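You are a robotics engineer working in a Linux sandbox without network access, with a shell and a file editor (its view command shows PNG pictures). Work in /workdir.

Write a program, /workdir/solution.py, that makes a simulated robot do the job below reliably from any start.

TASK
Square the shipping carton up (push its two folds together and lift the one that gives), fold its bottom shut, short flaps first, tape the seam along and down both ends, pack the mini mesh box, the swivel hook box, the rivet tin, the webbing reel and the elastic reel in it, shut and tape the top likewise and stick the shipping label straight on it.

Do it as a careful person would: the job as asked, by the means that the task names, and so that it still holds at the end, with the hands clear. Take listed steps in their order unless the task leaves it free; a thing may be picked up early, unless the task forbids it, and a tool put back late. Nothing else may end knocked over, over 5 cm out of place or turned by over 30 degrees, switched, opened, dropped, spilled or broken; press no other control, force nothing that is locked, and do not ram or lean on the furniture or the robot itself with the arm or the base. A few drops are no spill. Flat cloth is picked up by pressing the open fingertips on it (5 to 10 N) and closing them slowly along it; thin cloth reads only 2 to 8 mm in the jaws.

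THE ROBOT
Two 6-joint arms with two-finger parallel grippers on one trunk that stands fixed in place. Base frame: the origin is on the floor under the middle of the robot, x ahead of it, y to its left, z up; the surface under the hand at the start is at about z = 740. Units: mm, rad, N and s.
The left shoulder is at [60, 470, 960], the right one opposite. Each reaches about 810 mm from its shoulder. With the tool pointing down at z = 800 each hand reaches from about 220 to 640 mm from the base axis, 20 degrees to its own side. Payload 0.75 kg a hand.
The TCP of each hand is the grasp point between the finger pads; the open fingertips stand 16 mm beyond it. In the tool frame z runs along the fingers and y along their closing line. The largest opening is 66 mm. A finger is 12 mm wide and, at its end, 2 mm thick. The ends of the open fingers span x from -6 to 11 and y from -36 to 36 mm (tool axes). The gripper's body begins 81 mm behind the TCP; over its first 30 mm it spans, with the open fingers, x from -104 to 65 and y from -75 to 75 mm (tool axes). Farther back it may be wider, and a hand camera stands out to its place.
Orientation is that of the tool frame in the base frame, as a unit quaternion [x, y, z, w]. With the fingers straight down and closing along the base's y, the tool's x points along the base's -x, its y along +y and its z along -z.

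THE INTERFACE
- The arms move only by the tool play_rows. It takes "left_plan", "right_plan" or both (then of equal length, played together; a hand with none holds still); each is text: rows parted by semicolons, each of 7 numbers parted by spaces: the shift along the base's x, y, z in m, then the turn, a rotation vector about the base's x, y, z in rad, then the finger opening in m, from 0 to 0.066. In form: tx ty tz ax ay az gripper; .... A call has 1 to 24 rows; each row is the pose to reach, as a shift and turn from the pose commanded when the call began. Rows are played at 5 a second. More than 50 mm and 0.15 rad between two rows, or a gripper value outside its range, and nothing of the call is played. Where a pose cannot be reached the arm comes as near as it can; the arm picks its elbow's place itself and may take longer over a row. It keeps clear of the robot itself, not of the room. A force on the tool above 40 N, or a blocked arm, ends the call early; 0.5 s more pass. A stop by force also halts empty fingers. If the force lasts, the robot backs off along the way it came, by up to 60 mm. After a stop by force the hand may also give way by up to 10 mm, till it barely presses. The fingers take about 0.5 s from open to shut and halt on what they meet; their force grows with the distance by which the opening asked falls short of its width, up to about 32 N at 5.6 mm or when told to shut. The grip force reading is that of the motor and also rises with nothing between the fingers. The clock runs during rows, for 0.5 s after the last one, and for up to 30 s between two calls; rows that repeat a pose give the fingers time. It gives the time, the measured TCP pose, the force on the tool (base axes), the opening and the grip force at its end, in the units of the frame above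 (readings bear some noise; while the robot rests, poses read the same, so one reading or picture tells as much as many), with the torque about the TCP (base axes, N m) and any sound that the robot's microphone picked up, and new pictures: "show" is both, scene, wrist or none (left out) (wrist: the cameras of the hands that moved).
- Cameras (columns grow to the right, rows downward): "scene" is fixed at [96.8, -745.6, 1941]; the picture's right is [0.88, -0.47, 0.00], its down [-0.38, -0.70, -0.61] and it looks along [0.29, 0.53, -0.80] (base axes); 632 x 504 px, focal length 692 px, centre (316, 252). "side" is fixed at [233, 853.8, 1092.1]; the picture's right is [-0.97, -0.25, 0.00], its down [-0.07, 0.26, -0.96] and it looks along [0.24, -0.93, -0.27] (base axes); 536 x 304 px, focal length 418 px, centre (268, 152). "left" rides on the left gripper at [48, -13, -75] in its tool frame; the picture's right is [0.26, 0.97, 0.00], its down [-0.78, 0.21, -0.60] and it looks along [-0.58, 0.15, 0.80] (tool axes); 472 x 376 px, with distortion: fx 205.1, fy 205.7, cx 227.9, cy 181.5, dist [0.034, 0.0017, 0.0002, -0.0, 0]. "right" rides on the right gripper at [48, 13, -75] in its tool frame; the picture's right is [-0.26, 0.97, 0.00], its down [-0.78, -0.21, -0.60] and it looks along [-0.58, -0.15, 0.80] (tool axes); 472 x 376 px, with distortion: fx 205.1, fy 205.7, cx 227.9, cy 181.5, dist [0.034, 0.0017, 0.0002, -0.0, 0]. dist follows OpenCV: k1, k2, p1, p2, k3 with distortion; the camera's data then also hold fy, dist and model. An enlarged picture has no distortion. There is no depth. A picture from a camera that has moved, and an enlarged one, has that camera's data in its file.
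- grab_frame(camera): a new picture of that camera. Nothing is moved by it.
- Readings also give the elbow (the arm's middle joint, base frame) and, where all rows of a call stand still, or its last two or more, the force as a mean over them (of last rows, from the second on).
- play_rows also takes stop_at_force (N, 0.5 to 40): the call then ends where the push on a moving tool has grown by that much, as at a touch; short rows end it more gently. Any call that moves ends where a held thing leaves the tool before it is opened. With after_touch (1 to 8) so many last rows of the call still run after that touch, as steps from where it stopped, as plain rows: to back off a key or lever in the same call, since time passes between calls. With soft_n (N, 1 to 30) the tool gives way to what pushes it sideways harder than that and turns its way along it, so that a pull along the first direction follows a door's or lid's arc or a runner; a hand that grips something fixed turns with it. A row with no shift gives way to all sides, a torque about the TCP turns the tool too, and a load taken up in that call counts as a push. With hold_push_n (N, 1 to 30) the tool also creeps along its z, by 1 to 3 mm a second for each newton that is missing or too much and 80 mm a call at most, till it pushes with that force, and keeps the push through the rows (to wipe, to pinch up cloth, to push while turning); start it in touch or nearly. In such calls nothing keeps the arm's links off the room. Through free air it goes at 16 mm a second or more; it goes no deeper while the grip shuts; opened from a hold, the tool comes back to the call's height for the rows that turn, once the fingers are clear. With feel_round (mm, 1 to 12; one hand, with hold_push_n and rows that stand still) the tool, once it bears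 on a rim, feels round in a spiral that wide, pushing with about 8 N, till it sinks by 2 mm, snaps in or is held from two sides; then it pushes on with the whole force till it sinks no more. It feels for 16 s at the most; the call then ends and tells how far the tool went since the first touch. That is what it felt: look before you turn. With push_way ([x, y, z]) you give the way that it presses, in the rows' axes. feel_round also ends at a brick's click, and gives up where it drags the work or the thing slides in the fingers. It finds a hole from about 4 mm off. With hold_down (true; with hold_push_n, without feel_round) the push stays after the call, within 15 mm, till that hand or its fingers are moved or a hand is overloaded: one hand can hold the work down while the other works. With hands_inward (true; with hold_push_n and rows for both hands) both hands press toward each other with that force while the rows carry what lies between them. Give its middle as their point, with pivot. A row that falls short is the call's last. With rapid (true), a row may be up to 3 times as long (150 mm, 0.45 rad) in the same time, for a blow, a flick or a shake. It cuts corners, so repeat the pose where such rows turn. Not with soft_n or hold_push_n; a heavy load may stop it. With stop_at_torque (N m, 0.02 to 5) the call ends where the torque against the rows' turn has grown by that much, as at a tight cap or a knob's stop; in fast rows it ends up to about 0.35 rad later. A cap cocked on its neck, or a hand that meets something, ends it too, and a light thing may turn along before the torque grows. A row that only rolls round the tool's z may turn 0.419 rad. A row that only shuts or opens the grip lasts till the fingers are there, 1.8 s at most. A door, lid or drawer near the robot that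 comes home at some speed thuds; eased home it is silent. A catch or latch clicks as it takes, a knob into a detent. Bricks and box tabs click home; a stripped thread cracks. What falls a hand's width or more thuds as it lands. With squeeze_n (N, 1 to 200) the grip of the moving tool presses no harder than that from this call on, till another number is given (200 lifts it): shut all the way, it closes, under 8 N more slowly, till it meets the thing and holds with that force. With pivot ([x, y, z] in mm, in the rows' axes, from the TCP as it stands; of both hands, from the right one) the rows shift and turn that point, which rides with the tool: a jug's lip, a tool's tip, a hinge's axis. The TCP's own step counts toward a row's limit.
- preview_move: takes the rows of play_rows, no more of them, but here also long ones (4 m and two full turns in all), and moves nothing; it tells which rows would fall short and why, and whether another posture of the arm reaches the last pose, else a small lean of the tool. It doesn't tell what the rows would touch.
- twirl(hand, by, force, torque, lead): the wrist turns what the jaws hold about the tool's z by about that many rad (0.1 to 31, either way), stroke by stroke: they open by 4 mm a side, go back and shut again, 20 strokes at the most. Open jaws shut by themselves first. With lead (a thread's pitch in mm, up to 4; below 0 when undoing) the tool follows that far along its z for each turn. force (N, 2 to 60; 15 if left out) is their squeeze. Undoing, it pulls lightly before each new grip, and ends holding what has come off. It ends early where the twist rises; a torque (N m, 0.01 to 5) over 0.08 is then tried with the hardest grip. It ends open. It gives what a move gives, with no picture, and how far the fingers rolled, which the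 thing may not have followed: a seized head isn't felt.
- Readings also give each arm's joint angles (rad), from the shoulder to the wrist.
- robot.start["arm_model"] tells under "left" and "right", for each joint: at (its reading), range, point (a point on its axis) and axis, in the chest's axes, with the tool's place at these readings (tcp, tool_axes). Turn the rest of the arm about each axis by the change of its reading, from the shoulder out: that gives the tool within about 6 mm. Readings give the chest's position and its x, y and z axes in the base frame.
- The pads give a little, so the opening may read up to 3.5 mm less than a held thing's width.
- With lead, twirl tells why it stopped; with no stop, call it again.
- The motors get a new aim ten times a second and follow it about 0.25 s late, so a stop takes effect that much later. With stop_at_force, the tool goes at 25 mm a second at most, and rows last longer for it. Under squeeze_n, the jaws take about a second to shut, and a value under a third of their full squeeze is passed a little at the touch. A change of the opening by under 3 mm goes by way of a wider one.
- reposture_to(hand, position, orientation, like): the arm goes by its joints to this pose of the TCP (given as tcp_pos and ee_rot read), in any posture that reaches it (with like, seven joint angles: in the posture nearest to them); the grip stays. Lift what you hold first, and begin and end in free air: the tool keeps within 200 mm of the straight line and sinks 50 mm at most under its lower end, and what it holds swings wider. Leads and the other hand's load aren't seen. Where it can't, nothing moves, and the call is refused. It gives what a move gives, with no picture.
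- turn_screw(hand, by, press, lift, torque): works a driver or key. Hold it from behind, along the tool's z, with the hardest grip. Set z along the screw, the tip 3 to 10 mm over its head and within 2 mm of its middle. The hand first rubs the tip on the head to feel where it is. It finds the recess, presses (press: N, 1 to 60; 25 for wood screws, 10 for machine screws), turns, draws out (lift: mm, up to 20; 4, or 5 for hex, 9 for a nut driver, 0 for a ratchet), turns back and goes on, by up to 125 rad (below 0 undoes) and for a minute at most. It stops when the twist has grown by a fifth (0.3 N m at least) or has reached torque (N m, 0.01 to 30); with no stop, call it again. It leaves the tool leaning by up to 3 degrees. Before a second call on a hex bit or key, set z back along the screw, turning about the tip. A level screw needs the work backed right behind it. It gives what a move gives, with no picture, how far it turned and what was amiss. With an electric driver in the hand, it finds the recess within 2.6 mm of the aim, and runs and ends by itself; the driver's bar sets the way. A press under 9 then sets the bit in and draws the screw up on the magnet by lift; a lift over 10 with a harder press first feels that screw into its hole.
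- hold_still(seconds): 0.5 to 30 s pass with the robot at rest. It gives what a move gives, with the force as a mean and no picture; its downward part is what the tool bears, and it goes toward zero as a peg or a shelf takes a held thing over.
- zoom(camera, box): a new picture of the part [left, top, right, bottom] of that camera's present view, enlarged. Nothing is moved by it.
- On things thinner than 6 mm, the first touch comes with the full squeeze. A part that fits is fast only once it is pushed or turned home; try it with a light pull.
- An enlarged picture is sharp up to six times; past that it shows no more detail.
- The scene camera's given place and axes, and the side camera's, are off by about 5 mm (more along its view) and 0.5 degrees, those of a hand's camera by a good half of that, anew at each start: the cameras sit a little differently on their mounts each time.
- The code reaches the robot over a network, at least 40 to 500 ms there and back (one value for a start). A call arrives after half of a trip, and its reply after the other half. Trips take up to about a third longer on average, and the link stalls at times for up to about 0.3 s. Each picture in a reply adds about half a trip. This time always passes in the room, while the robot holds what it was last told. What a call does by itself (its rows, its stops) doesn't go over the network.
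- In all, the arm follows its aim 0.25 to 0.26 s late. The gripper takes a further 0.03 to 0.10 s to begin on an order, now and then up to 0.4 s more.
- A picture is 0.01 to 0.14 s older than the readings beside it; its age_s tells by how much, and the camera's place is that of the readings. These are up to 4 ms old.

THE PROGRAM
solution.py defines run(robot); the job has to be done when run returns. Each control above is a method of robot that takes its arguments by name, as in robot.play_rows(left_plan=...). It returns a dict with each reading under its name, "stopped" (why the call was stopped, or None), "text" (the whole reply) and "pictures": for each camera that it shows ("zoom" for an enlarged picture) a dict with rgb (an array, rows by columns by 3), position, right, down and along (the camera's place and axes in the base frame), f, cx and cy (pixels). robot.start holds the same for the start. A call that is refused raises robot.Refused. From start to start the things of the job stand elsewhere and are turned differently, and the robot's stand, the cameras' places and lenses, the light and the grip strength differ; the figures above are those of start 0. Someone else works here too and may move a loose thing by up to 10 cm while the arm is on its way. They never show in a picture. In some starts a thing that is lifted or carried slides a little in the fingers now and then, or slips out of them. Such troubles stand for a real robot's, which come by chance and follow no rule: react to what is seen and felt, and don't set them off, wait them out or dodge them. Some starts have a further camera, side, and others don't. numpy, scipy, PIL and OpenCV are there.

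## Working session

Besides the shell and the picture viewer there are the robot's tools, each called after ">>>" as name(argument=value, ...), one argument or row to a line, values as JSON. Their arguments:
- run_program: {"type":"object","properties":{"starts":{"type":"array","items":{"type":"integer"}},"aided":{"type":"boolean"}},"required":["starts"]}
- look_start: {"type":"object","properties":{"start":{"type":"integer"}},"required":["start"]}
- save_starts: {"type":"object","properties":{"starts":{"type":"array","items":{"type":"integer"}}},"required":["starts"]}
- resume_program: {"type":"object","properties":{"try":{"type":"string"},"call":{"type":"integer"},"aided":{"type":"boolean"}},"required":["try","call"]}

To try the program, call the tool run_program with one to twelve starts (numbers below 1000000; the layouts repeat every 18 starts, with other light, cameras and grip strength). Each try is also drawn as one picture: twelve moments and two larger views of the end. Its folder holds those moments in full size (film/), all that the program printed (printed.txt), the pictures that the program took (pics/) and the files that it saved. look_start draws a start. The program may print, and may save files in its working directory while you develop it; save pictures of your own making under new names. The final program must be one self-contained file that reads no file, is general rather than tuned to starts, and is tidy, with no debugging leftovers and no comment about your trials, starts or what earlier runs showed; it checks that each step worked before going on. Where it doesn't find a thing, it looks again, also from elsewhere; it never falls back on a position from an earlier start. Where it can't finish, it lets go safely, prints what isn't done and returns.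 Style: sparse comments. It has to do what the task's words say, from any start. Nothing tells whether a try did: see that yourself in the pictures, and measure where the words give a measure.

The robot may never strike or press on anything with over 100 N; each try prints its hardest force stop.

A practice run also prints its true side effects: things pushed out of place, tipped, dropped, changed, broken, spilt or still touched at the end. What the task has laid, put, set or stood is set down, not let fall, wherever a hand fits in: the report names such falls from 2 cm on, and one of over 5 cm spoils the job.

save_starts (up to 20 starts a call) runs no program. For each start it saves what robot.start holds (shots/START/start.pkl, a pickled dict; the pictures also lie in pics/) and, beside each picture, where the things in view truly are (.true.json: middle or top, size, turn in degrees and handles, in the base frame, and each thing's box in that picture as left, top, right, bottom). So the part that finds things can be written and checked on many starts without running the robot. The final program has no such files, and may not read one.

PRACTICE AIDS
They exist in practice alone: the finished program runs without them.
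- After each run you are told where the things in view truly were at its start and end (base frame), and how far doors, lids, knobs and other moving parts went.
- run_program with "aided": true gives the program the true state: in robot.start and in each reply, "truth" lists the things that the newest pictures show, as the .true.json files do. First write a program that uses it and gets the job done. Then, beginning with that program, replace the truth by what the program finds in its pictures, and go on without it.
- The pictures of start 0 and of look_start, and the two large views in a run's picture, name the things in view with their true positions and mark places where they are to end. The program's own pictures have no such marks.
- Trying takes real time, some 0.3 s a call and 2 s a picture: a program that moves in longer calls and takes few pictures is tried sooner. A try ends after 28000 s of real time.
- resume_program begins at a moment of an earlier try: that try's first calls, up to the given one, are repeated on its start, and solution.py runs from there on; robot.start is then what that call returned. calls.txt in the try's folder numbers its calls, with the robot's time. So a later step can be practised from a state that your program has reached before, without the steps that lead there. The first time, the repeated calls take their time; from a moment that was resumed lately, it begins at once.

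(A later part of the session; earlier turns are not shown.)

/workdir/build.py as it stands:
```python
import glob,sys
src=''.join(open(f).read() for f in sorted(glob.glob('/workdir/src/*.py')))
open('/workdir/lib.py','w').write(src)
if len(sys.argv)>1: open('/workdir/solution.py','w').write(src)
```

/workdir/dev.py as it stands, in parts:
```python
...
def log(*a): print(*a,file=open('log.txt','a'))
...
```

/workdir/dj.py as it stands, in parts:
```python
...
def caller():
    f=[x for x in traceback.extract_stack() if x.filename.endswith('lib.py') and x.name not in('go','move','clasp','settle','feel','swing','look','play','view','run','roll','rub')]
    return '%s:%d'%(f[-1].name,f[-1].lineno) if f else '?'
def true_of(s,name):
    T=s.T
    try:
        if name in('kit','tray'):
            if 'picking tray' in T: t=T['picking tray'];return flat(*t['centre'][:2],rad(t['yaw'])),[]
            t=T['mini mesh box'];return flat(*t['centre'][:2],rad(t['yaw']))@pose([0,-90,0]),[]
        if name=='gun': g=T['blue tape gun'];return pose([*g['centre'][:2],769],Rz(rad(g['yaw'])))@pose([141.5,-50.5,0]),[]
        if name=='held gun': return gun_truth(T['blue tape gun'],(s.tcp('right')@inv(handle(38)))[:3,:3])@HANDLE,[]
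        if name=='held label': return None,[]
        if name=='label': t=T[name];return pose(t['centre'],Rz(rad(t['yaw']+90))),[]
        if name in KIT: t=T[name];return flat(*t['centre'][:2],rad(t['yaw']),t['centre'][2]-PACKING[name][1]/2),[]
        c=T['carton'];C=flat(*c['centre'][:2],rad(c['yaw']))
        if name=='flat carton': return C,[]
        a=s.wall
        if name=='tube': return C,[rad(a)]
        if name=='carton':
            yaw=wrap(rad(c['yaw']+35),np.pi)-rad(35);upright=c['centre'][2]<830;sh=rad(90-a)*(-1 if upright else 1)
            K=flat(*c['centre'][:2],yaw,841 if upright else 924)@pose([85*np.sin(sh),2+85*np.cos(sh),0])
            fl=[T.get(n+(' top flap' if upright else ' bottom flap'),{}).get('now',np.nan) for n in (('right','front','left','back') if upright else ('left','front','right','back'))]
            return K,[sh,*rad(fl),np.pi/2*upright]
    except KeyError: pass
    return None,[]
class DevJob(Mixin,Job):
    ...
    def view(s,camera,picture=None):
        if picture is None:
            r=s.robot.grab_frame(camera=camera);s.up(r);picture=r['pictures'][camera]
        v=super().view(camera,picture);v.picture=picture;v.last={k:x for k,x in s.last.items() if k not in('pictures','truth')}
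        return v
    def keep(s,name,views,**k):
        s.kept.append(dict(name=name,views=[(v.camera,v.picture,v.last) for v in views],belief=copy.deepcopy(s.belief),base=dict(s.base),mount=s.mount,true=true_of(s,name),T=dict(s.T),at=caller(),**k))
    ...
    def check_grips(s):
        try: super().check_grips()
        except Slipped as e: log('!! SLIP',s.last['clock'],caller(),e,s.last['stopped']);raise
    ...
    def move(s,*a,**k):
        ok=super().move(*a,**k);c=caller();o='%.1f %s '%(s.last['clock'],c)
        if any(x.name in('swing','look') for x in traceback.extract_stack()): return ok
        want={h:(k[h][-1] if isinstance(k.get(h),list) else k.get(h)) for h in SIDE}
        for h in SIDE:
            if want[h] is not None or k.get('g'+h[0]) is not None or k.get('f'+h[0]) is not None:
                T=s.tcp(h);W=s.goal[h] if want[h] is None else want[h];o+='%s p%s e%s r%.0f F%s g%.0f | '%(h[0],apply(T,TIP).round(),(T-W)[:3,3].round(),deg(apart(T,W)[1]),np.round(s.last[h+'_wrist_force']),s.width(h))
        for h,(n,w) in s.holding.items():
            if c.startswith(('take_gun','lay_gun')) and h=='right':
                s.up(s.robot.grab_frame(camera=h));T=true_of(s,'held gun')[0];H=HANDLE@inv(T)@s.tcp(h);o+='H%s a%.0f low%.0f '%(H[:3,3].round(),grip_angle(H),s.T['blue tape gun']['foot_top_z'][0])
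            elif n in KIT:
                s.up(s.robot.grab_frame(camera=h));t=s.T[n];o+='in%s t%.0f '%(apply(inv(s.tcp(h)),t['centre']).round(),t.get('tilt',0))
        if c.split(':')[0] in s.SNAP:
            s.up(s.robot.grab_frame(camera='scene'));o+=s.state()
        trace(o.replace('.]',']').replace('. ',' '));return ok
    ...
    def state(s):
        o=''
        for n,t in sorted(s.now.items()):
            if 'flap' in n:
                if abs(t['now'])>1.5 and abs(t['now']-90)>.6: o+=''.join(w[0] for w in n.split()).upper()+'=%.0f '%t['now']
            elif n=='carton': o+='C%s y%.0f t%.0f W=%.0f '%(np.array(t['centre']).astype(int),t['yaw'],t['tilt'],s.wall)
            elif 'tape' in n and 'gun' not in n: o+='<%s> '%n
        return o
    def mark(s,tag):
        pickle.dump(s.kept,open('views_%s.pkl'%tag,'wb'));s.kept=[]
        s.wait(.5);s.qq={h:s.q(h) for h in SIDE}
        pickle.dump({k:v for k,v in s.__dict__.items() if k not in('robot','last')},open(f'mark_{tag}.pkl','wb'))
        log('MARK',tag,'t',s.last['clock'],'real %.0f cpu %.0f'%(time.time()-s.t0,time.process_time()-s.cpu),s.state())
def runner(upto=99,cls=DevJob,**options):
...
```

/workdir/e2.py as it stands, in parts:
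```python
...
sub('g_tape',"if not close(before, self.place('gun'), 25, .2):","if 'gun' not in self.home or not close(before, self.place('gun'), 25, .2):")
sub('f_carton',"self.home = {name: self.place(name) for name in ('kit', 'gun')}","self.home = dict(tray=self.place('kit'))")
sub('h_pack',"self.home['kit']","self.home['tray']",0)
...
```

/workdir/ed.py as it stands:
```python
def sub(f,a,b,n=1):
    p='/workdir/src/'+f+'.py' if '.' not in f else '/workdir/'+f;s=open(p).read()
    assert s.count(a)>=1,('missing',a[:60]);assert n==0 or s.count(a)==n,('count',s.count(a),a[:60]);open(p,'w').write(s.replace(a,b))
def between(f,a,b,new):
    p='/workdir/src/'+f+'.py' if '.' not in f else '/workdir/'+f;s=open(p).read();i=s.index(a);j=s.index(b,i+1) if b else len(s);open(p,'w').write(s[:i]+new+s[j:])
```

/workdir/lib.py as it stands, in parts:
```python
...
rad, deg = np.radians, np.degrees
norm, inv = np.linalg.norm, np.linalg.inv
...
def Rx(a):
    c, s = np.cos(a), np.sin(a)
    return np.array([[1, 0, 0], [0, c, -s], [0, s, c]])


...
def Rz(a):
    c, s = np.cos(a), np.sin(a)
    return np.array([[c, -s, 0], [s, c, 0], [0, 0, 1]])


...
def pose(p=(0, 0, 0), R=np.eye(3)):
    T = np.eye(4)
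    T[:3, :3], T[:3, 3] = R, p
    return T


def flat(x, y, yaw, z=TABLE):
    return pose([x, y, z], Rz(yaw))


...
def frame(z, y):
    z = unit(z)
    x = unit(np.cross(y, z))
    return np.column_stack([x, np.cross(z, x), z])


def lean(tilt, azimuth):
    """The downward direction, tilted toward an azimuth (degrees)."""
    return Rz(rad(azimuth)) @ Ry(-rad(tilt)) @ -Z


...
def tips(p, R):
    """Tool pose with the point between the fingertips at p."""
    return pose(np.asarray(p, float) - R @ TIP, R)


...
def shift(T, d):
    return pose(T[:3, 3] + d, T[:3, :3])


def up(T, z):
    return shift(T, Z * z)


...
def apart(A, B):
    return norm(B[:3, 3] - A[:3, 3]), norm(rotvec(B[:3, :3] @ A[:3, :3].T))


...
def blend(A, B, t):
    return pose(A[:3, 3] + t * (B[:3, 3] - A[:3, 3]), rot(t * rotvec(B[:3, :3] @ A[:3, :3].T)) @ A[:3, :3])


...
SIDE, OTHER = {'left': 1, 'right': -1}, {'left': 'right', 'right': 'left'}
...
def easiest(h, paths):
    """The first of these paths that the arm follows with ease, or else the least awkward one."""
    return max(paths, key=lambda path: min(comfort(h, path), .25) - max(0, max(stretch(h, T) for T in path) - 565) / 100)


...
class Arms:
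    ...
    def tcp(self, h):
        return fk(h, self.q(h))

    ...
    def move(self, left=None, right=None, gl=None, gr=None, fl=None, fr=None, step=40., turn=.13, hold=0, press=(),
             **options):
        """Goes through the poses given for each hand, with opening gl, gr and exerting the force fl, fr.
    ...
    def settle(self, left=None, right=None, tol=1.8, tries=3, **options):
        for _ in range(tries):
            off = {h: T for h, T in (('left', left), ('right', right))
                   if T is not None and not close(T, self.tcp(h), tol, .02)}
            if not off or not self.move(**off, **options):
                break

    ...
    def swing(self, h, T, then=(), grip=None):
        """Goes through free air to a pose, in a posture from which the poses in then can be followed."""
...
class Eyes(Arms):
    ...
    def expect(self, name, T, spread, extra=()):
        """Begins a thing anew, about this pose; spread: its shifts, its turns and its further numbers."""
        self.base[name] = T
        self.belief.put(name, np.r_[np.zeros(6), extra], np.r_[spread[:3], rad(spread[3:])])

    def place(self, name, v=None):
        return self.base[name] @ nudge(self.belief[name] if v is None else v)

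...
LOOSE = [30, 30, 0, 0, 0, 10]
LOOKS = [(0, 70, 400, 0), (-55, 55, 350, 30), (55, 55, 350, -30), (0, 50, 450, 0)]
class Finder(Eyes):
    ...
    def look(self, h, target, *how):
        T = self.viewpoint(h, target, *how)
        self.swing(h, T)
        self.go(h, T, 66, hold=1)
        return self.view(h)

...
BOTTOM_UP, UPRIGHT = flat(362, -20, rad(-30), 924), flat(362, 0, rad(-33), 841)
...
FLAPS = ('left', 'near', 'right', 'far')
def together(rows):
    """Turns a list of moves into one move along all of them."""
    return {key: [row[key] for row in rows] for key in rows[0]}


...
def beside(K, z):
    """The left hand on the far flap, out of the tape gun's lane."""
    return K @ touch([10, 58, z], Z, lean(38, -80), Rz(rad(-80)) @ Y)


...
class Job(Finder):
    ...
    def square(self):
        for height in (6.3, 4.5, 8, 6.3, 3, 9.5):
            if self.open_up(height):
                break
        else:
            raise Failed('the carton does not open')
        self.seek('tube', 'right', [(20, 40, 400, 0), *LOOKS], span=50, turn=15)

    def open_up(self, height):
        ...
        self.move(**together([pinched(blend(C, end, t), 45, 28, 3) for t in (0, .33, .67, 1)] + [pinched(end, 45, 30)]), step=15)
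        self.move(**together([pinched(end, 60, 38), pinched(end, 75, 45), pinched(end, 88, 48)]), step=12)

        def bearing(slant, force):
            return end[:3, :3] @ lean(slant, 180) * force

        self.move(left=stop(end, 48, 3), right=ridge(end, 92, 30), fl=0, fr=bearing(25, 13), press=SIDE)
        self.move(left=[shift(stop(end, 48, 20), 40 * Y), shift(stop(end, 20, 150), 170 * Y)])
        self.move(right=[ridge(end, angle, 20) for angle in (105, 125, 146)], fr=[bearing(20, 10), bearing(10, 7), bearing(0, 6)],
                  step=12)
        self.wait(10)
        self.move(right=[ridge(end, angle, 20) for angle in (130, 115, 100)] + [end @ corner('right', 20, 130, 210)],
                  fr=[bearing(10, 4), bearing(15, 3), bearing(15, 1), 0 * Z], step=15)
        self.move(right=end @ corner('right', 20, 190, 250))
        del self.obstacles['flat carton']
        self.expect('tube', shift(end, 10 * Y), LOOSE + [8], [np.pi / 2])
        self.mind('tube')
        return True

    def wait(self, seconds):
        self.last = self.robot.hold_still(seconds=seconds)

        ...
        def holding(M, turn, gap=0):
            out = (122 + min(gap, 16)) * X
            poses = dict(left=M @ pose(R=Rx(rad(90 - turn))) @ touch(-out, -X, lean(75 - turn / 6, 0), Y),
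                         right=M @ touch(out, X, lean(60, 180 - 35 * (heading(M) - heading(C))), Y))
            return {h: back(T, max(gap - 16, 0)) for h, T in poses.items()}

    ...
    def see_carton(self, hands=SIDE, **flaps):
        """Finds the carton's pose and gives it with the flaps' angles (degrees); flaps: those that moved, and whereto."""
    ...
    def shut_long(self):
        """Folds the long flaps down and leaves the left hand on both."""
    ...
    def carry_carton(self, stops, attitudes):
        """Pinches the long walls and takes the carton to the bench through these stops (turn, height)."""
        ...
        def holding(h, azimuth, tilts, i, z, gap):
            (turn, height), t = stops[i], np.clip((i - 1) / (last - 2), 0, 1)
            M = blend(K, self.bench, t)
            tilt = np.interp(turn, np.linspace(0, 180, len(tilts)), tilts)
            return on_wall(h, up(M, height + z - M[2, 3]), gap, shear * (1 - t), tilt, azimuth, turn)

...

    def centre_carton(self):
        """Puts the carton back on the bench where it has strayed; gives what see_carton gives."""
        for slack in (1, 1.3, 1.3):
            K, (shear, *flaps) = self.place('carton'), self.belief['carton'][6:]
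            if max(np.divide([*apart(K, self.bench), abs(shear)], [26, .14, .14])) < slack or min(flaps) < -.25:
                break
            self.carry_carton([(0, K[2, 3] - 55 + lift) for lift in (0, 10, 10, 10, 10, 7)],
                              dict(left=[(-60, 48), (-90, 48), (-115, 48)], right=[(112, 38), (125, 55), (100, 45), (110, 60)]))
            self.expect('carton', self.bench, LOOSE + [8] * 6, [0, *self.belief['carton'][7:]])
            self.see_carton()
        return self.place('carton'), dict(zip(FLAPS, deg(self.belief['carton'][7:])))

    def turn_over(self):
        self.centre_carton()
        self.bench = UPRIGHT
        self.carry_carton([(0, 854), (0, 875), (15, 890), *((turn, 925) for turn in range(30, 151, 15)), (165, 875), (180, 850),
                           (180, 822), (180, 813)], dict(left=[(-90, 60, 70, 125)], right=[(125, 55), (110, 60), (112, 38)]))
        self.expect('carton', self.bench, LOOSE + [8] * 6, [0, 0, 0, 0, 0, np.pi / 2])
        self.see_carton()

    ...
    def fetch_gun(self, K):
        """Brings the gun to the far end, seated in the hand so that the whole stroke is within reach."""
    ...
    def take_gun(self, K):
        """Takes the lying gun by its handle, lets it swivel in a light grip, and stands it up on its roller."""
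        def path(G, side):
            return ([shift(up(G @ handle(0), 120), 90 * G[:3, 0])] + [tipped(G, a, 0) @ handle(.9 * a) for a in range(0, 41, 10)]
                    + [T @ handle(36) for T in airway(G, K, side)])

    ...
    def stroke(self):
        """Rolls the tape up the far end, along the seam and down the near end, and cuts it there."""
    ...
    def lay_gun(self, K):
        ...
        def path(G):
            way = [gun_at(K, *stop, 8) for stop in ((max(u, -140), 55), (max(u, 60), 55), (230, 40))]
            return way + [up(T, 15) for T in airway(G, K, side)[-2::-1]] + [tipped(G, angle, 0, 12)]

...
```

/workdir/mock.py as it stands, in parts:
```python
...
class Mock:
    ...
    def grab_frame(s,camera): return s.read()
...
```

```bash
cd /workdir
cat dev.py | head -70; cat dry.py; cat ed.py; cat rv.py
```

```text
import os,pickle,traceback
os.system('python3 /workdir/build.py') if not os.environ.get('NOBUILD') and os.getcwd()=='/workdir' else None
from lib import *
import lib
np.set_printoptions(precision=1,suppress=True,linewidth=200)
def log(*a): print(*a,file=open('log.txt','a'))
def cframe(c): return flat(*c['centre'][:2],rad(c['yaw']))
MOCK=[]
class Mixin:
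    def devinit(s):
        s.watched=['carton'];s.T={};s.S={};s.up(s.robot.start)
        if s.robot.start['clock']>1:
            d=pickle.load(open('/workdir/resume.pkl','rb'));T=s.T;s.__dict__.update(d);s.T={**s.T,**T};log('resumed')
    def up(s,r):
        s.now={t['name'].replace('shipping carton ','').replace('shipping ',''):t for t in r.get('truth') or []};s.T.update(s.now)
    def snap(s,tag='',cams=('scene',)):
        seen={}
        for c in cams: s.up(s.robot.grab_frame(camera=c));seen.update(s.now)
        s.now=seen;o=f'[{tag}] t={s.last["clock"]} '
        for n,t in sorted(seen.items()):
            if 'now' in t:
                if 'flap' not in n or abs(t['now'])>1.5: o+=''.join(w[0] for w in n.split()).upper()+f'={t["now"]:.0f} '
            elif n in s.watched: o+=f'{n}{np.array(t.get("centre",t.get("top"))).astype(int)}y{t.get("yaw")}t{t.get("tilt")} '
        log(o)
    def st(s,hs=('left','right'),ref=None):
        o=''
        for h in hs:
            T=s.tcp(h);C=(ref or s.goal)[h]
            o+=f'{h[0]} p{T[:3,3].round()} e{T[:3,3]-C[:3,3]} r{deg(apart(T,C)[1]):.1f} F{np.array(s.last[h+"_wrist_force"]).round()} g{s.width(h)} | '
        log('   ',o)
    def mark(s,tag):
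        s.last=s.robot.hold_still(seconds=0.5);s.qq={h:s.q(h) for h in SIDE}
        pickle.dump({k:v for k,v in s.__dict__.items() if k not in('robot','last')},open(f'mark_{tag}.pkl','wb'));log('MARK',tag,'t',s.last['clock'],'call',s.robot._n-1)
    def play(s,*a,**k):
        ok=super().play(*a,**k)
        if not ok: log('STOP',s.last['clock'],str(s.last['stopped'])[:100],*[(s.tcp(h)[:3,3].round(),s.q(h).round(2).tolist()) for h in a[1]])
        elif any(apart(s.tcp(h),s.cmd[h])[1]>.12 for h in a[1]) or 'short' in s.last.get('text','')[:400]: log('OFF',s.last['clock'],[round(deg(apart(s.tcp(h),s.cmd[h])[1])) for h in a[1]],'short' in s.last.get('text','')[:400])
        return ok
    def zoomat(b,h,p,r):
        if h in SIDE or h not in b.S: b.S[h]=b.robot.grab_frame(camera=h)['pictures'][h]
        c=b.S[h];d=np.array(p)-c['position'];z=d@c['along'];u=c['cx']+c['f']*(d@c['right'])/z;v=c['cy']+c['f']*(d@c['down'])/z
        k=c['f']*r/z;H,W=c['rgb'].shape[:2]
        try: r=b.robot.zoom(camera=h,box=[int(x) for x in np.clip([u-k*1.25,v-k,u+k*1.25,v+k],0,[W,H,W,H])]);b.up(r);return r['pictures']['zoom']
        except b.robot.Refused as e: log('zoom refused',e)
class Dev(Mixin,Arms):
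    def __init__(s,robot): super().__init__(robot);s.devinit()
def guard(f):
    def run(robot):
        try: f(robot)
        except Exception: log(traceback.format_exc()[-900:])
    return run
def gun_truth(g,R0):
    d=unit(np.array(g['centre'])-g['handles'][0]);e=unit([93,17,0])
    f=lambda r:np.r_[(rot(r)@R0)@e-d,np.arccos((rot(r)@R0)[2,2])-np.radians(g['tilt']),0.05*r]
    R=rot(least_squares(f,np.zeros(3)).x)@R0
    return pose(np.array(g['centre'])+R@[141.5,-50.5,0],R)
"""dry run of the job on an ideal robot with things at their true places: python3 dry.py starts..."""
import sys,os,pickle
os.environ['NOBUILD']='1';os.system('python3 /workdir/build.py')
import mock,lay
from lib import *
import lib,traceback
GUN={0: (421, -444, -5), 1: (441, -306, 10), 2: (414, -403, 16), 3: (433, -398, 6), 4: (423, -380, 0), 5: (489, -374, -19), 6: (425, -307, -5), 7: (469, -350, -5), 8: (401, -287, 28), 9: (434, -308, 16), 10: (356, -295, -18), 11: (410, -334, 19), 12: (410, -294, 0), 13: (433, -377, -5), 14: (440, -308, 21), 15: (407, -241, 2), 16: (455, -468, 19), 17: (366, -337, -26)}
OFF=eval(os.environ.get('OFF','[]'))
if os.environ.get('BENCH'): x,y,a=eval(os.environ['BENCH']);lib.BOTTOM_UP[:]=flat(x,y,rad(a),924)
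class Dry(Job):
    def sight_fingers(s,*a): pass
    def view(s,c,p=None): return None
    def locate(s,*a,**k): return True
    def width(s,h): return s.fake.get(h,super().width(h))
    fake={}
    def find(s,name,views,*a,**k):
        if name in s.first: s.expect(name,s.first.pop(name),LOOSE)
        s.mind(name);return True
    def take_gun(s,K): s.fake['right']=21;super().take_gun(K);print('  reach',round(s.near_reach(48)),end='')
    def lay_gun(s,K): super().lay_gun(K);s.fake.clear()
    def transfer(s,n): s.fake['left']=PACKING[n][0];super().transfer(n);s.fake.clear()
    def see_label(s,L): super().see_label(L);return np.eye(4)
    def see_gun(s): return True
    def tape_spans(s): return True
    def contrast(s,v,P): return np.ones(len(P))
    def centre_carton(s):
        T=s.bench;s.n=getattr(s,'n',0)+1
        if OFF: s.expect('carton',T@flat(*np.multiply(OFF[s.n%len(OFF)],[1,1,rad(1)]),0),LOOSE+[8]*6,s.belief['carton'][6:])
        return super().centre_carton()
    def take_label(s,l): return super().take_label(l)
    def feel(s,poses,depth=7): super().feel(poses,depth);return {h:0 for h in poses}
ST={}
def warn(s,w):
    f=[x for x in traceback.extract_stack() if x.filename.endswith('lib.py') and x.name not in('go','move','clasp','settle','feel','play','roll')][-1]
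    for h in SIDE:
        if w.get(h[0]+'st',0)>572 and f.name!='follow': ST[h[0],f.name,f.lineno]=max(ST.get((h[0],f.name,f.lineno),0),round(w[h[0]+'st']))
    w={k:v for k,v in w.items() if k[1:]!='st'}
    w={k:round(v) for k,v in w.items() if v<(-40 if 'low' in k else 14 if 'ease' not in k else 6)}
    if w:
        f=[x for x in traceback.extract_stack() if x.filename.endswith('lib.py') and x.name not in('go','move','clasp','settle','feel','play')]
        print('  !',*['%s:%d'%(x.name,x.lineno) for x in f[-2:]],w,*[s.q[h].round(2).tolist() for h in SIDE if h[0]+'ease' in w])
mock.Mock.warn=warn;mock.TRUTH=[]
def dry(S,cls=Dry,only=None):
    T=lay.things(S);st=pickle.load(open(f'/workdir/shots/{S}/start.pkl','rb'));r=mock.Mock(st);b=cls(r);F=lambda t,z=TABLE:flat(*t['centre'][:2],rad(t['yaw']),z)
    g=GUN.get(S,list(GUN.values())[S%5])
    b.first={'kit':F(T['mini mesh box'])@pose([0,-90,0]),'flat carton':F(T['carton']),'label':F(T['label'],815)@pose(R=Rz(np.pi/2)),'gun':flat(*g[:2],rad(g[2]),769)@pose([141.5,-50.5,0])}
    for what,step in b.steps():
        try: step()
        except Failed as e: print(S,what,'FAILED',e,[x.lineno for x in traceback.extract_tb(e.__traceback__)]);break
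    [b.leave(h) for h in SIDE];print('  stretch',ST);ST.clear()
    print(S,'t',round(r.t),'calls',r._n,'tray',(b.place('tray')-b.home['tray'])[:2,3].round() if 'tray' in b.base else '')
if __name__=='__main__':
    for S in sys.argv[1:]: dry(int(S))
def sub(f,a,b,n=1):
    p='/workdir/src/'+f+'.py' if '.' not in f else '/workdir/'+f;s=open(p).read()
    assert s.count(a)>=1,('missing',a[:60]);assert n==0 or s.count(a)==n,('count',s.count(a),a[:60]);open(p,'w').write(s.replace(a,b))
def between(f,a,b,new):
    p='/workdir/src/'+f+'.py' if '.' not in f else '/workdir/'+f;s=open(p).read();i=s.index(a);j=s.index(b,i+1) if b else len(s);open(p,'w').write(s[:i]+new+s[j:])
"""replay of saved finds: ks=kept('084_start13','x'); b,views=again(ks[i])"""
from vt import *
import copy
def kept(run,*tags): return [k for t in tags or [f.split('views_')[1][:-4] for f in sorted(glob.glob(f'/workdir/runs/{run}/views_*.pkl'),key=os.path.getmtime)] for k in pickle.load(open(f'/workdir/runs/{run}/views_{t}.pkl','rb'))]
def again(k,cls=None):
    b=object.__new__(cls or Job);b.belief=copy.deepcopy(k['belief']);b.base=dict(k['base']);b.mount=k['mount'];b.obstacles={};vs=[]
    for c,p,l in k['views']: b.last=l;vs.append(b.view(c,p))
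    return b,vs
def at_truth(b,k):
    T,e=k['true'];b.expect(k['name'],T,[0]*(6+len(e)),np.nan_to_num(e))
```

```bash
cd /workdir; cat > e1.py <<'E'
from ed import *
between('f_carton','    def centre_carton(self):','    def turn_over','''    def true_up(self):
        """Pinches both upright long flaps, draws the open carton to the bench and bends it square."""
        K, shear = self.place('carton'), self.belief['carton'][6]
        over = -rad(42) if shear > .24 else -.4 * shear
        plan = [(K, shear, 65), (K, shear, 0), *((blend(K, self.bench, t), shear * (1 - t), 5) for t in (0, .5, 1)),
                *((self.bench, over * t, 5) for t in (.35, .7, 1, .7, .35, 0)), (self.bench, 0, 0), (self.bench, 0, 65)]

        def pinching(h, tilt, M, shear, z):
            p = SIDE[h] * (Rz(-shear) @ Y * 87 - 60 * X) + (66 + z) * Z
            return M @ tips(p, frame(lean(tilt, 90 - 90 * SIDE[h]), SIDE[h] * Y))

        ways = {h: easiest(h, [[pinching(h, tilt, *p) for p in plan] for tilt in (20, 10, 30, 0)]) for h in SIDE}
        rows = [dict(zip(ways, poses)) for poses in zip(*ways.values())]
        for h, way in ways.items():
            self.swing(h, way[0], way[1:], 50)
        self.settle(**rows[0])
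        self.move(**rows[1], step=15)
        self.settle(**rows[1])
        self.move(gl=0, gr=0, hold=4, press=SIDE)
        self.move(**together(rows[2:8]), step=10, turn=.06, press=SIDE)
        self.wait(9 if shear > .24 else 1)
        self.move(**together(rows[8:-1]), step=10, hold=3, press=SIDE)
        self.move(gl=40, gr=40, hold=3)
        self.move(**rows[-1], step=20)

    def centre_carton(self):
        """Puts the carton back on the bench where it has strayed; gives what see_carton gives."""
        for slack in (1, 1.2, 1.3):
            K, (shear, *flaps) = self.place('carton'), self.belief['carton'][6:]
            if max(np.divide([*apart(K, self.bench), abs(shear)], [24, .13, .13])) < slack or min(flaps) < -.25:
                break
            if max(flaps[1], flaps[3]) < .15:
                self.true_up()
            elif abs(shear) < .14:
                self.carry_carton([(0, K[2, 3] - 55 + lift) for lift in (0, 10, 10, 10, 10, 7)],
                                  dict(left=[(-60, 48), (-90, 48), (-115, 48)], right=[(112, 38), (125, 55), (100, 45), (110, 60)]))
            else:
                break
            self.expect('carton', self.bench, LOOSE + [8] * 6, [0, *flaps])
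            self.see_carton()
        return self.place('carton'), dict(zip(FLAPS, deg(self.belief['carton'][7:])))

''')
sub('dry.py',"s.belief['carton'][6:])\n        return","np.r_[rad(float(os.environ.get('SH',0)))*(s.n==1),s.belief['carton'][7:]])\n        return")
E
python3 e1.py; OFF="[(25,25,15),(-25,-25,-15),(30,-20,10)]" SH=27 python3 dry.py 3 9 2>&1 | cut -c1-250 | head -40; OFF="[(25,25,15),(-25,-25,-15),(30,-20,10)]" SH=-13 python3 dry.py 7 2>&1 | cut -c1-250 | head -20
```

```text
  ! make_room:1167 drag_carton:1215 {'lease': 5} [0.74, 0.51, 2.05, 1.05, 0.17, -1.78]
  reach 5353 folding the short top flaps FAILED the right hand cannot reach [554. -38. 922.] [48, 1358, 1383, 473]
  stretch {('r', 'crack_short', 1384): 574, ('r', 'crack_short', 1389): 578, ('r', 'swing', 469): 574, ('r', 'fold_short', 1364): 573, ('r', 'fold_short', 1367): 576, ('r', 'look', 958): 576}
3 t 971 calls 432 tray [-155.   58.]
  reach 5359 folding the short top flaps FAILED the right hand cannot reach [554. -38. 922.] [48, 1358, 1383, 473]
  stretch {('r', 'crack_short', 1384): 574, ('r', 'crack_short', 1389): 578, ('r', 'swing', 469): 574, ('r', 'fold_short', 1364): 573, ('r', 'fold_short', 1367): 576, ('r', 'look', 958): 576, ('r', 'take_gun', 1677): 575, ('r', 'lay_gun', 1784): 580}
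9 t 961 calls 430 tray [ 0. 87.]
  reach 5357 folding the short top flaps FAILED the right hand cannot reach [554. -38. 922.] [48, 1358, 1383, 473]
  stretch {('r', 'crack_short', 1384): 574, ('r', 'crack_short', 1389): 578, ('r', 'swing', 469): 574, ('r', 'fold_short', 1364): 573, ('r', 'fold_short', 1367): 576, ('r', 'look', 958): 576, ('r', 'take_gun', 1677): 577, ('r', 'lay_gun', 1784): 586}
7 t 923 calls 416 tray [0. 0.]
```

```bash
cd /workdir; cat > e1.py <<'E'
from ed import *
sub('f_carton','''        """Pinches both upright long flaps, draws the open carton to the bench and bends it square."""
        K, shear = self.place('carton'), self.belief['carton'][6]
''','''        """Pinches both long flaps, draws the open carton to the bench and bends it square."""
        K, (shear, _, near, _, far, _) = self.place('carton'), self.belief['carton'][6:]
''')
sub('f_carton','''            p = SIDE[h] * (Rz(-shear) @ Y * 87 - 60 * X) + (66 + z) * Z
            return M @ tips(p, frame(lean(tilt, 90 - 90 * SIDE[h]), SIDE[h] * Y))
''','''            crease = pose(SIDE[h] * (Rz(-shear) @ Y * 87 - 60 * X) + 4 * Z, Rx(far if h == 'left' else -near))
            return up(M @ crease @ tips((62 + gap) * Z, frame(lean(tilt, 90 - 90 * SIDE[h]), SIDE[h] * Y)), z)
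''')
sub('f_carton','def pinching(h, tilt, M, shear, z):','def pinching(h, tilt, M, shear, z, gap=0):')
sub('f_carton','[(K, shear, 65), (K','[(K, shear, 0, 65), (K')
sub('f_carton','(self.bench, 0, 65)]','(self.bench, 0, 0, 65)]')
sub('f_carton',' < slack or min(flaps) < -.25:',' < slack:')
E
python3 e1.py; OFF="[(25,25,15),(-25,-25,-15),(30,-20,10)]" SH=27 python3 dry.py 3 9 2>&1 | cut -c1-250 | head -40; OFF="[(25,25,-15),(-25,25,15),(30,-20,-10)]" SH=-13 python3 dry.py 7 2>&1 | cut -c1-250 | head -20; cat mock.py | sed -n 1,200p | grep -n "warn" | head
```

```text
  ! make_room:1167 drag_carton:1215 {'lease': 5} [0.74, 0.51, 2.05, 1.05, 0.17, -1.78]
  reach 535  reach 548  ! bear:1724 rub:1718 {'rplat': 12}
  ! stroke:1769 rub:1718 {'rplat': -18}
  ! stroke:1770 rub:1718 {'rplat': -14}
  stretch {('r', 'crack_short', 1384): 574, ('r', 'crack_short', 1389): 578, ('r', 'swing', 469): 574, ('r', 'fold_short', 1364): 573, ('r', 'fold_short', 1367): 576, ('r', 'look', 958): 576}
3 t 1476 calls 647 tray [0. 0.]
  reach 535  reach 548  ! bear:1724 rub:1718 {'rplat': 12}
  ! stroke:1769 rub:1718 {'rplat': -18}
  ! stroke:1770 rub:1718 {'rplat': -14}
  stretch {('r', 'crack_short', 1384): 574, ('r', 'crack_short', 1389): 578, ('r', 'swing', 469): 574, ('r', 'fold_short', 1364): 573, ('r', 'fold_short', 1367): 576, ('r', 'look', 958): 576, ('r', 'take_gun', 1677): 575, ('r', 'lay_gun', 1784): 580}
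9 t 1484 calls 653 tray [0. 0.]
  reach 535  reach 548  ! bear:1724 rub:1718 {'rplat': 12}
  ! stroke:1769 rub:1718 {'rplat': -18}
  ! stroke:1770 rub:1718 {'rplat': -14}
  stretch {('r', 'true_up', 1503): 590, ('r', 'true_up', 1504): 586, ('r', 'true_up', 1507): 573, ('r', 'crack_short', 1384): 574, ('r', 'crack_short', 1389): 578, ('r', 'swing', 469): 574, ('r', 'fold_short', 1364): 573, ('r', 'fold_short', 1367): 5
7 t 1405 calls 622 tray [0. 0.]
28:    def warn(s,w):
41:        s.t+=.8;s.warn(w);return s.read()
45:        s.cmd[hand]=T;s.t+=2;w.pop(hand[0]+'ease');s.warn(w);return s.read()
```

```bash
cd /workdir; cat > dropx.py <<'E'
from dj import *
import inspect,textwrap
PLAN={0:('take_gun',3,.9),1:('take_gun',4,.9),2:('take_gun',5,.35),3:('take_gun',5,.7),4:('stroke',0,.1),5:('stroke',0,.9),6:('lay_gun',0,.02),7:('lay_gun',0,.2),8:('lay_gun',0,.42),9:('lay_gun',0,.6),10:('lay_gun',0,.75),11:('lay_gun',0,.88)}
START=int(os.getcwd().split('start')[-1].split('_')[0]) if 'start' in os.getcwd() else 0
class Dropper(DevJob):
    armed=None;count=0
    def play(s,rows,grips,**k):
        fs=[x.name for x in traceback.extract_stack()]
        if s.armed and s.holding.get('right',[0])[0]=='tape gun' and s.armed[0] in fs and 'right' in grips:
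            s.count+=1
            if s.count>s.armed[1]:
                n=max(1,int(len(rows)*s.armed[2]));s.armed=None;s.count=0;super().play(rows[:n],grips,**k)
                G=s.tcp('right')@inv(s.gun);log('DROP',s.last['clock'],caller(),G[:3,3].round())
                super().play([{'right':rows[n-1]['right']}]*4,{'right':60});super().play([{'right':rows[n-1]['right']}]*3,{'right':0})
                s.holding['right']='tape gun',22;s.check_grips()
        return super().play(rows,grips,**k)
    def gun_state(s):
        for c in ('scene','right','left'): s.up(s.robot.grab_frame(camera=c))
        g=s.T['blue tape gun'];return 'gun c%s h%s tilt %s yaw %s z%s'%(np.round(g['centre']),np.round(g['handles'][0]),g.get('tilt'),g.get('yaw'),g.get('foot_top_z'))
class Exp(Dropper):
    def steps(s): return super().steps()[:6]+[('drop',s.drop)]
    def open_up(s,h):
        if START%3: return super().open_up(h)
        src=textwrap.dedent(inspect.getsource(Job.open_up)).replace('(105, 125, 146)','(100, 107, 114)').replace('(130, 115, 100)','(105, 95, 85)');d={};exec(src,lib.__dict__,d);return d['open_up'](s,h)
    def stand(s):
        B=BOTTOM_UP.copy()
        if START%3: BOTTOM_UP[:]=B@flat(*[(18,-20,rad(-11)),(-10,22,rad(10))][START%3-1],0)
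        try: super().stand()
        finally: BOTTOM_UP[:]=B
    def drop(s):
        K=s.shut_long();s.armed=PLAN[START%12]
        try:
            s.fetch_gun(K) if s.armed[0]!='take_gun' else s.take_gun(K)
            s.stroke();s.move(left=[up(s.tcp('left'),20),shift(beside(K,75),70*K[:3,1])],fl=0);s.lay_gun(K)
        except Slipped: pass
        s.mark('7a')
        p=(s.tcp('right')@inv(s.gun))[:3,3]*[1,1,0]+770*Z;s.lost=p
        s.move(right=up(s.goal['right'],50),gr=66,squeeze_n=200);vs=[]
        for how in LOOKS:
            try: vs.append(s.look('right',p,*how))
            except Failed as e: log('look',how,e)
        vs+=[s.view(c) for c in ['left']+s.fixed];log('LAND',s.gun_state(),s.state());s.keep('drop',vs,lost=p)
E
cat > solution.py <<'E'
import sys;sys.path.insert(0,'/workdir')
from dropx import *
run=runner(7,cls=Exp,CHEAT=(),GUNTRUTH=False,SNAP=('true_up','stand'))
E
cat devsol.py; python3 build.py; cd runs/097_start113 && python3 -c "
import sys;sys.path.insert(0,'/workdir');import os;os.environ['NOBUILD']='1'
import dropx;print(dropx.START)"
```

```text
import sys; sys.path.insert(0,'/workdir')
from dj import *
run=runner(CHEAT=(),GUNTRUTH=True,SNAP=('stand','crack_short','fold_short','carry_carton','crack_long','gather_long','shut_long','turn_over','bend','spread_long','lay_gun','label','take_label'))
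113
```

>>> run_program(
  starts=[0,1,2,3,4,5,6,7,8,9,10,11],
  aided=true,
)

```text
start 0: the program ran to its end; ended at 315 s after 166 calls; force stops 1, the hardest at 40 N; side effects: picking tray was pushed out of place; picture: runs/098_start0/film.png
truly, at the start (base frame, mm): shipping carton middle [445.0, -60.0, 742.0], turned -84.0 degrees; mini mesh box middle [599.0, 242.0, 762.0], turned -106.0 degrees; shipping carton inside top [400.0, -65.0, 828.0], turned -84.0 degrees; swivel hook box middle [529.0, 308.0, 757.0], turned -106.0 degrees; rivet tin middle [502.0, 210.0, 756.0], turned -106.0 degrees; webbing reel middle [447.0, 337.0, 759.0], turned -106.0 degrees; elastic reel middle [420.0, 240.0, 765.0], turned -106.0 degrees; shipping label middle [636.0, -415.0, 815.0], turned -95.0 degrees; shipping carton left bottom flap middle [351.0, -35.0, 749.0], turned to 0.0 degrees (shut 90.0, open 0.0); shipping carton front bottom flap middle [351.0, -70.0, 742.0], turned to 0.0 degrees (shut 90.0, open 0.0); shipping carton left wall middle [441.0, -25.0, 749.0], turned to 2.0 degrees (shut 90.0, open 0.0); picking tray middle [512.0, 266.0, 746.0], turned -106.0 degrees; shipping carton back bottom flap middle [370.0, -239.0, 752.0], turned to 0.0 degrees (shut 90.0, open 0.0); shipping carton back wall middle [463.0, -229.0, 752.0], turned to 178.0 degrees (shut 90.0, open 0.0); shipping carton left top flap middle [530.0, -15.0, 749.0], turned to 0.0 degrees (shut 90.0, open 0.0); shipping carton right bottom flap middle [378.0, -274.0, 745.0], turned to -0.0 degrees (shut 90.0, open 0.0)
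truly, at the end (base frame, mm): shipping carton middle [389.0, -15.0, 742.0], turned -93.0 degrees; mini mesh box middle [577.0, 356.0, 762.0], turned -106.0 degrees; shipping carton inside top [345.0, -13.0, 828.0], turned -93.0 degrees; swivel hook box middle [508.0, 423.0, 757.0], turned -106.0 degrees; rivet tin middle [480.0, 325.0, 756.0], turned -106.0 degrees; webbing reel middle [425.0, 452.0, 759.0], turned -106.0 degrees; elastic reel middle [398.0, 356.0, 765.0], turned -106.0 degrees; shipping label middle [636.0, -415.0, 815.0], turned -95.0 degrees; shipping carton left bottom flap middle [302.0, 40.0, 792.0], turned to 0.0 degrees (shut 90.0, open 0.0); shipping carton left wall middle [392.0, 35.0, 792.0], turned to 33.6 degrees (shut 90.0, open 0.0); shipping carton back bottom flap middle [289.0, -152.0, 840.0], turned to 0.0 degrees (shut 90.0, open 0.0); shipping carton left top flap middle [482.0, 31.0, 792.0], turned to 0.0 degrees (shut 90.0, open 0.0); shipping carton back wall middle [382.0, -156.0, 840.0], turned to 146.4 degrees (shut 90.0, open 0.0); shipping carton front bottom flap middle [296.0, -10.0, 742.0], turned to 0.1 degrees (shut 90.0, open 0.0); shipping carton back top flap middle [476.0, -161.0, 840.0], turned to 0.0 degrees (shut 90.0, open 0.0); shipping carton right bottom flap middle [290.0, -202.0, 789.0], turned to 0.0 degrees (shut 90.0, open 0.0)
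truly, parts that move: shipping carton left bottom flap turns from 90 (shut) to 0 (open) degrees: 0 at the start, 0 to 0 on the way, 0 at the end; shipping carton front bottom flap turns from 90 (shut) to 0 (open) degrees: 0 at the start, 0 to 0.1 on the way, 0.1 at the end; shipping carton left wall turns from 90 (shut) to 0 (open) degrees: 2 at the start, 2 to 116.7 on the way, 33.6 at the end; shipping carton back bottom flap turns from 90 (shut) to 0 (open) degrees: 0 at the start, 0 to 0 on the way, 0 at the end; shipping carton back wall turns from 90 (shut) to 0 (open) degrees: 178 at the start, 63.3 to 178 on the way, 146.4 at the end; shipping carton left top flap turns from 90 (shut) to 0 (open) degrees: 0 at the start, 0 to 0 on the way, 0 at the end; shipping carton right bottom flap turns from 90 (shut) to 0 (open) degrees: -0 at the start, -0 to -0 on the way, 0 at the end; shipping carton front top flap turns from 90 (shut) to 0 (open) degrees: 0 at the start, 0 to 0 on the way, 0 at the end

start 1: the program ran to its end; ended at 550 s after 313 calls; force stops 0; side effects: picking tray was pushed out of place; order carton back bottom is still touched; order carton front bottom is still touched; picture: runs/098_start1/film.png
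truly, at the start (base frame, mm): shipping carton middle [426.0, 79.0, 742.0], turned -89.0 degrees; mini mesh box middle [742.0, 366.0, 762.0], turned -78.0 degrees; shipping carton inside top [382.0, 78.0, 828.0], turned -89.0 degrees; swivel hook box middle [650.0, 392.0, 757.0], turned -78.0 degrees; rivet tin middle [671.0, 293.0, 756.0], turned -78.0 degrees; webbing reel middle [564.0, 378.0, 759.0], turned -78.0 degrees; elastic reel middle [585.0, 281.0, 765.0], turned -78.0 degrees; shipping label middle [690.0, -325.0, 815.0], turned -92.0 degrees; shipping carton back bottom flap middle [336.0, -93.0, 752.0], turned to 0.0 degrees (shut 90.0, open 0.0); shipping carton right bottom flap middle [341.0, -128.0, 745.0], turned to -0.0 degrees (shut 90.0, open 0.0); shipping carton front bottom flap middle [333.0, 77.0, 742.0], turned to 0.0 degrees (shut 90.0, open 0.0); shipping carton left bottom flap middle [336.0, 112.0, 749.0], turned to 0.0 degrees (shut 90.0, open 0.0); shipping carton back wall middle [430.0, -91.0, 752.0], turned to 178.0 degrees (shut 90.0, open 0.0); shipping carton left wall middle [426.0, 114.0, 749.0], turned to 2.0 degrees (shut 90.0, open 0.0); picking tray middle [654.0, 347.0, 746.0], turned -78.0 degrees; shipping carton left top flap middle [516.0, 116.0, 749.0], turned to 0.0 degrees (shut 90.0, open 0.0)
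truly, at the end (base frame, mm): shipping carton middle [320.0, -81.0, 876.0], turned -30.0 degrees; mini mesh box middle [573.0, 449.0, 762.0], turned -77.0 degrees; shipping carton inside top [364.0, -6.0, 921.0], turned -30.0 degrees; swivel hook box middle [481.0, 474.0, 757.0], turned -77.0 degrees; rivet tin middle [503.0, 376.0, 756.0], turned -77.0 degrees; webbing reel middle [395.0, 460.0, 759.0], turned -77.0 degrees; elastic reel middle [416.0, 363.0, 765.0], turned -77.0 degrees; shipping label middle [690.0, -325.0, 815.0], turned -92.0 degrees; shipping carton back bottom flap middle [390.0, 29.0, 927.0], turned to 90.0 degrees (shut 90.0, open 0.0); shipping carton front bottom flap middle [342.0, -44.0, 927.0], turned to 90.3 degrees (shut 90.0, open 0.0); shipping carton left bottom flap middle [297.0, 31.0, 923.0], turned to 90.0 degrees (shut 90.0, open 0.0); shipping carton right bottom flap middle [435.0, -46.0, 923.0], turned to 90.0 degrees (shut 90.0, open 0.0); shipping carton back wall middle [412.0, 66.0, 876.0], turned to 91.8 degrees (shut 90.0, open 0.0); shipping carton left wall middle [261.0, 54.0, 876.0], turned to 88.2 degrees (shut 90.0, open 0.0); shipping carton right wall middle [471.0, -68.0, 876.0], turned to 88.2 degrees (shut 90.0, open 0.0); shipping carton back top flap middle [412.0, 67.0, 783.0], turned to -0.4 degrees (shut 90.0, open 0.0)
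truly, parts that move: shipping carton back bottom flap turns from 90 (shut) to 0 (open) degrees: 0 at the start, -1.2 to 90 on the way, 90 at the end; shipping carton right bottom flap turns from 90 (shut) to 0 (open) degrees: -0 at the start, -0 to 142 on the way, 90 at the end; shipping carton front bottom flap turns from 90 (shut) to 0 (open) degrees: 0 at the start, -0.3 to 90.3 on the way, 90.3 at the end; shipping carton left bottom flap turns from 90 (shut) to 0 (open) degrees: 0 at the start, 0 to 146 on the way, 90 at the end; shipping carton back wall turns from 90 (shut) to 0 (open) degrees: 178 at the start, 45 to 178 on the way, 91.8 at the end; shipping carton left wall turns from 90 (shut) to 0 (open) degrees: 2 at the start, 2 to 135 on the way, 88.2 at the end; shipping carton left top flap turns from 90 (shut) to 0 (open) degrees: 0 at the start, 0 to 0 on the way, 0 at the end; shipping carton front top flap turns from 90 (shut) to 0 (open) degrees: 0 at the start, 0 to 4 on the way, 4 at the end

start 2: the program ran to its end; ended at 531 s after 319 calls; force stops 0; side effects: picking tray was pushed out of place; order carton back bottom is still touched; order carton front bottom is still touched; picture: runs/098_start2/film.png
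truly, at the start (base frame, mm): shipping carton middle [436.0, 31.0, 742.0], turned -89.0 degrees; mini mesh box middle [652.0, 328.0, 762.0], turned -90.0 degrees; shipping carton inside top [392.0, 30.0, 828.0], turned -89.0 degrees; swivel hook box middle [567.0, 372.0, 757.0], turned -90.0 degrees; rivet tin middle [567.0, 270.0, 756.0], turned -90.0 degrees; webbing reel middle [480.0, 377.0, 759.0], turned -90.0 degrees; elastic reel middle [480.0, 277.0, 765.0], turned -90.0 degrees; shipping label middle [646.0, -401.0, 815.0], turned -83.0 degrees; shipping carton back bottom flap middle [345.0, -141.0, 752.0], turned to 0.0 degrees (shut 90.0, open 0.0); shipping carton right bottom flap middle [350.0, -176.0, 745.0], turned to -0.0 degrees (shut 90.0, open 0.0); shipping carton back wall middle [439.0, -139.0, 752.0], turned to 178.0 degrees (shut 90.0, open 0.0); shipping carton front bottom flap middle [342.0, 29.0, 742.0], turned to 0.0 degrees (shut 90.0, open 0.0); shipping carton right wall middle [440.0, -174.0, 745.0], turned to 2.0 degrees (shut 90.0, open 0.0); shipping carton left bottom flap middle [346.0, 65.0, 749.0], turned to 0.0 degrees (shut 90.0, open 0.0); shipping carton left wall middle [436.0, 66.0, 749.0], turned to 2.0 degrees (shut 90.0, open 0.0); shipping carton back top flap middle [533.0, -137.0, 752.0], turned to 0.0 degrees (shut 90.0, open 0.0)
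truly, at the end (base frame, mm): shipping carton middle [311.0, -101.0, 876.0], turned -30.0 degrees; mini mesh box middle [576.0, 359.0, 762.0], turned -89.0 degrees; shipping carton inside top [354.0, -26.0, 921.0], turned -30.0 degrees; swivel hook box middle [490.0, 402.0, 757.0], turned -89.0 degrees; rivet tin middle [492.0, 300.0, 756.0], turned -89.0 degrees; webbing reel middle [403.0, 406.0, 759.0], turned -89.0 degrees; elastic reel middle [405.0, 306.0, 765.0], turned -89.0 degrees; shipping label middle [646.0, -401.0, 815.0], turned -83.0 degrees; shipping carton back bottom flap middle [382.0, 9.0, 927.0], turned to 89.9 degrees (shut 90.0, open 0.0); shipping carton front bottom flap middle [332.0, -63.0, 927.0], turned to 90.3 degrees (shut 90.0, open 0.0); shipping carton left bottom flap middle [288.0, 11.0, 923.0], turned to 90.0 degrees (shut 90.0, open 0.0); shipping carton right bottom flap middle [426.0, -65.0, 923.0], turned to 90.0 degrees (shut 90.0, open 0.0); shipping carton back wall middle [403.0, 46.0, 876.0], turned to 92.2 degrees (shut 90.0, open 0.0); shipping carton right wall middle [462.0, -88.0, 876.0], turned to 87.8 degrees (shut 90.0, open 0.0); shipping carton front top flap middle [312.0, -99.0, 783.0], turned to 2.6 degrees (shut 90.0, open 0.0); shipping carton right top flap middle [462.0, -88.0, 787.0], turned to -0.0 degrees (shut 90.0, open 0.0)
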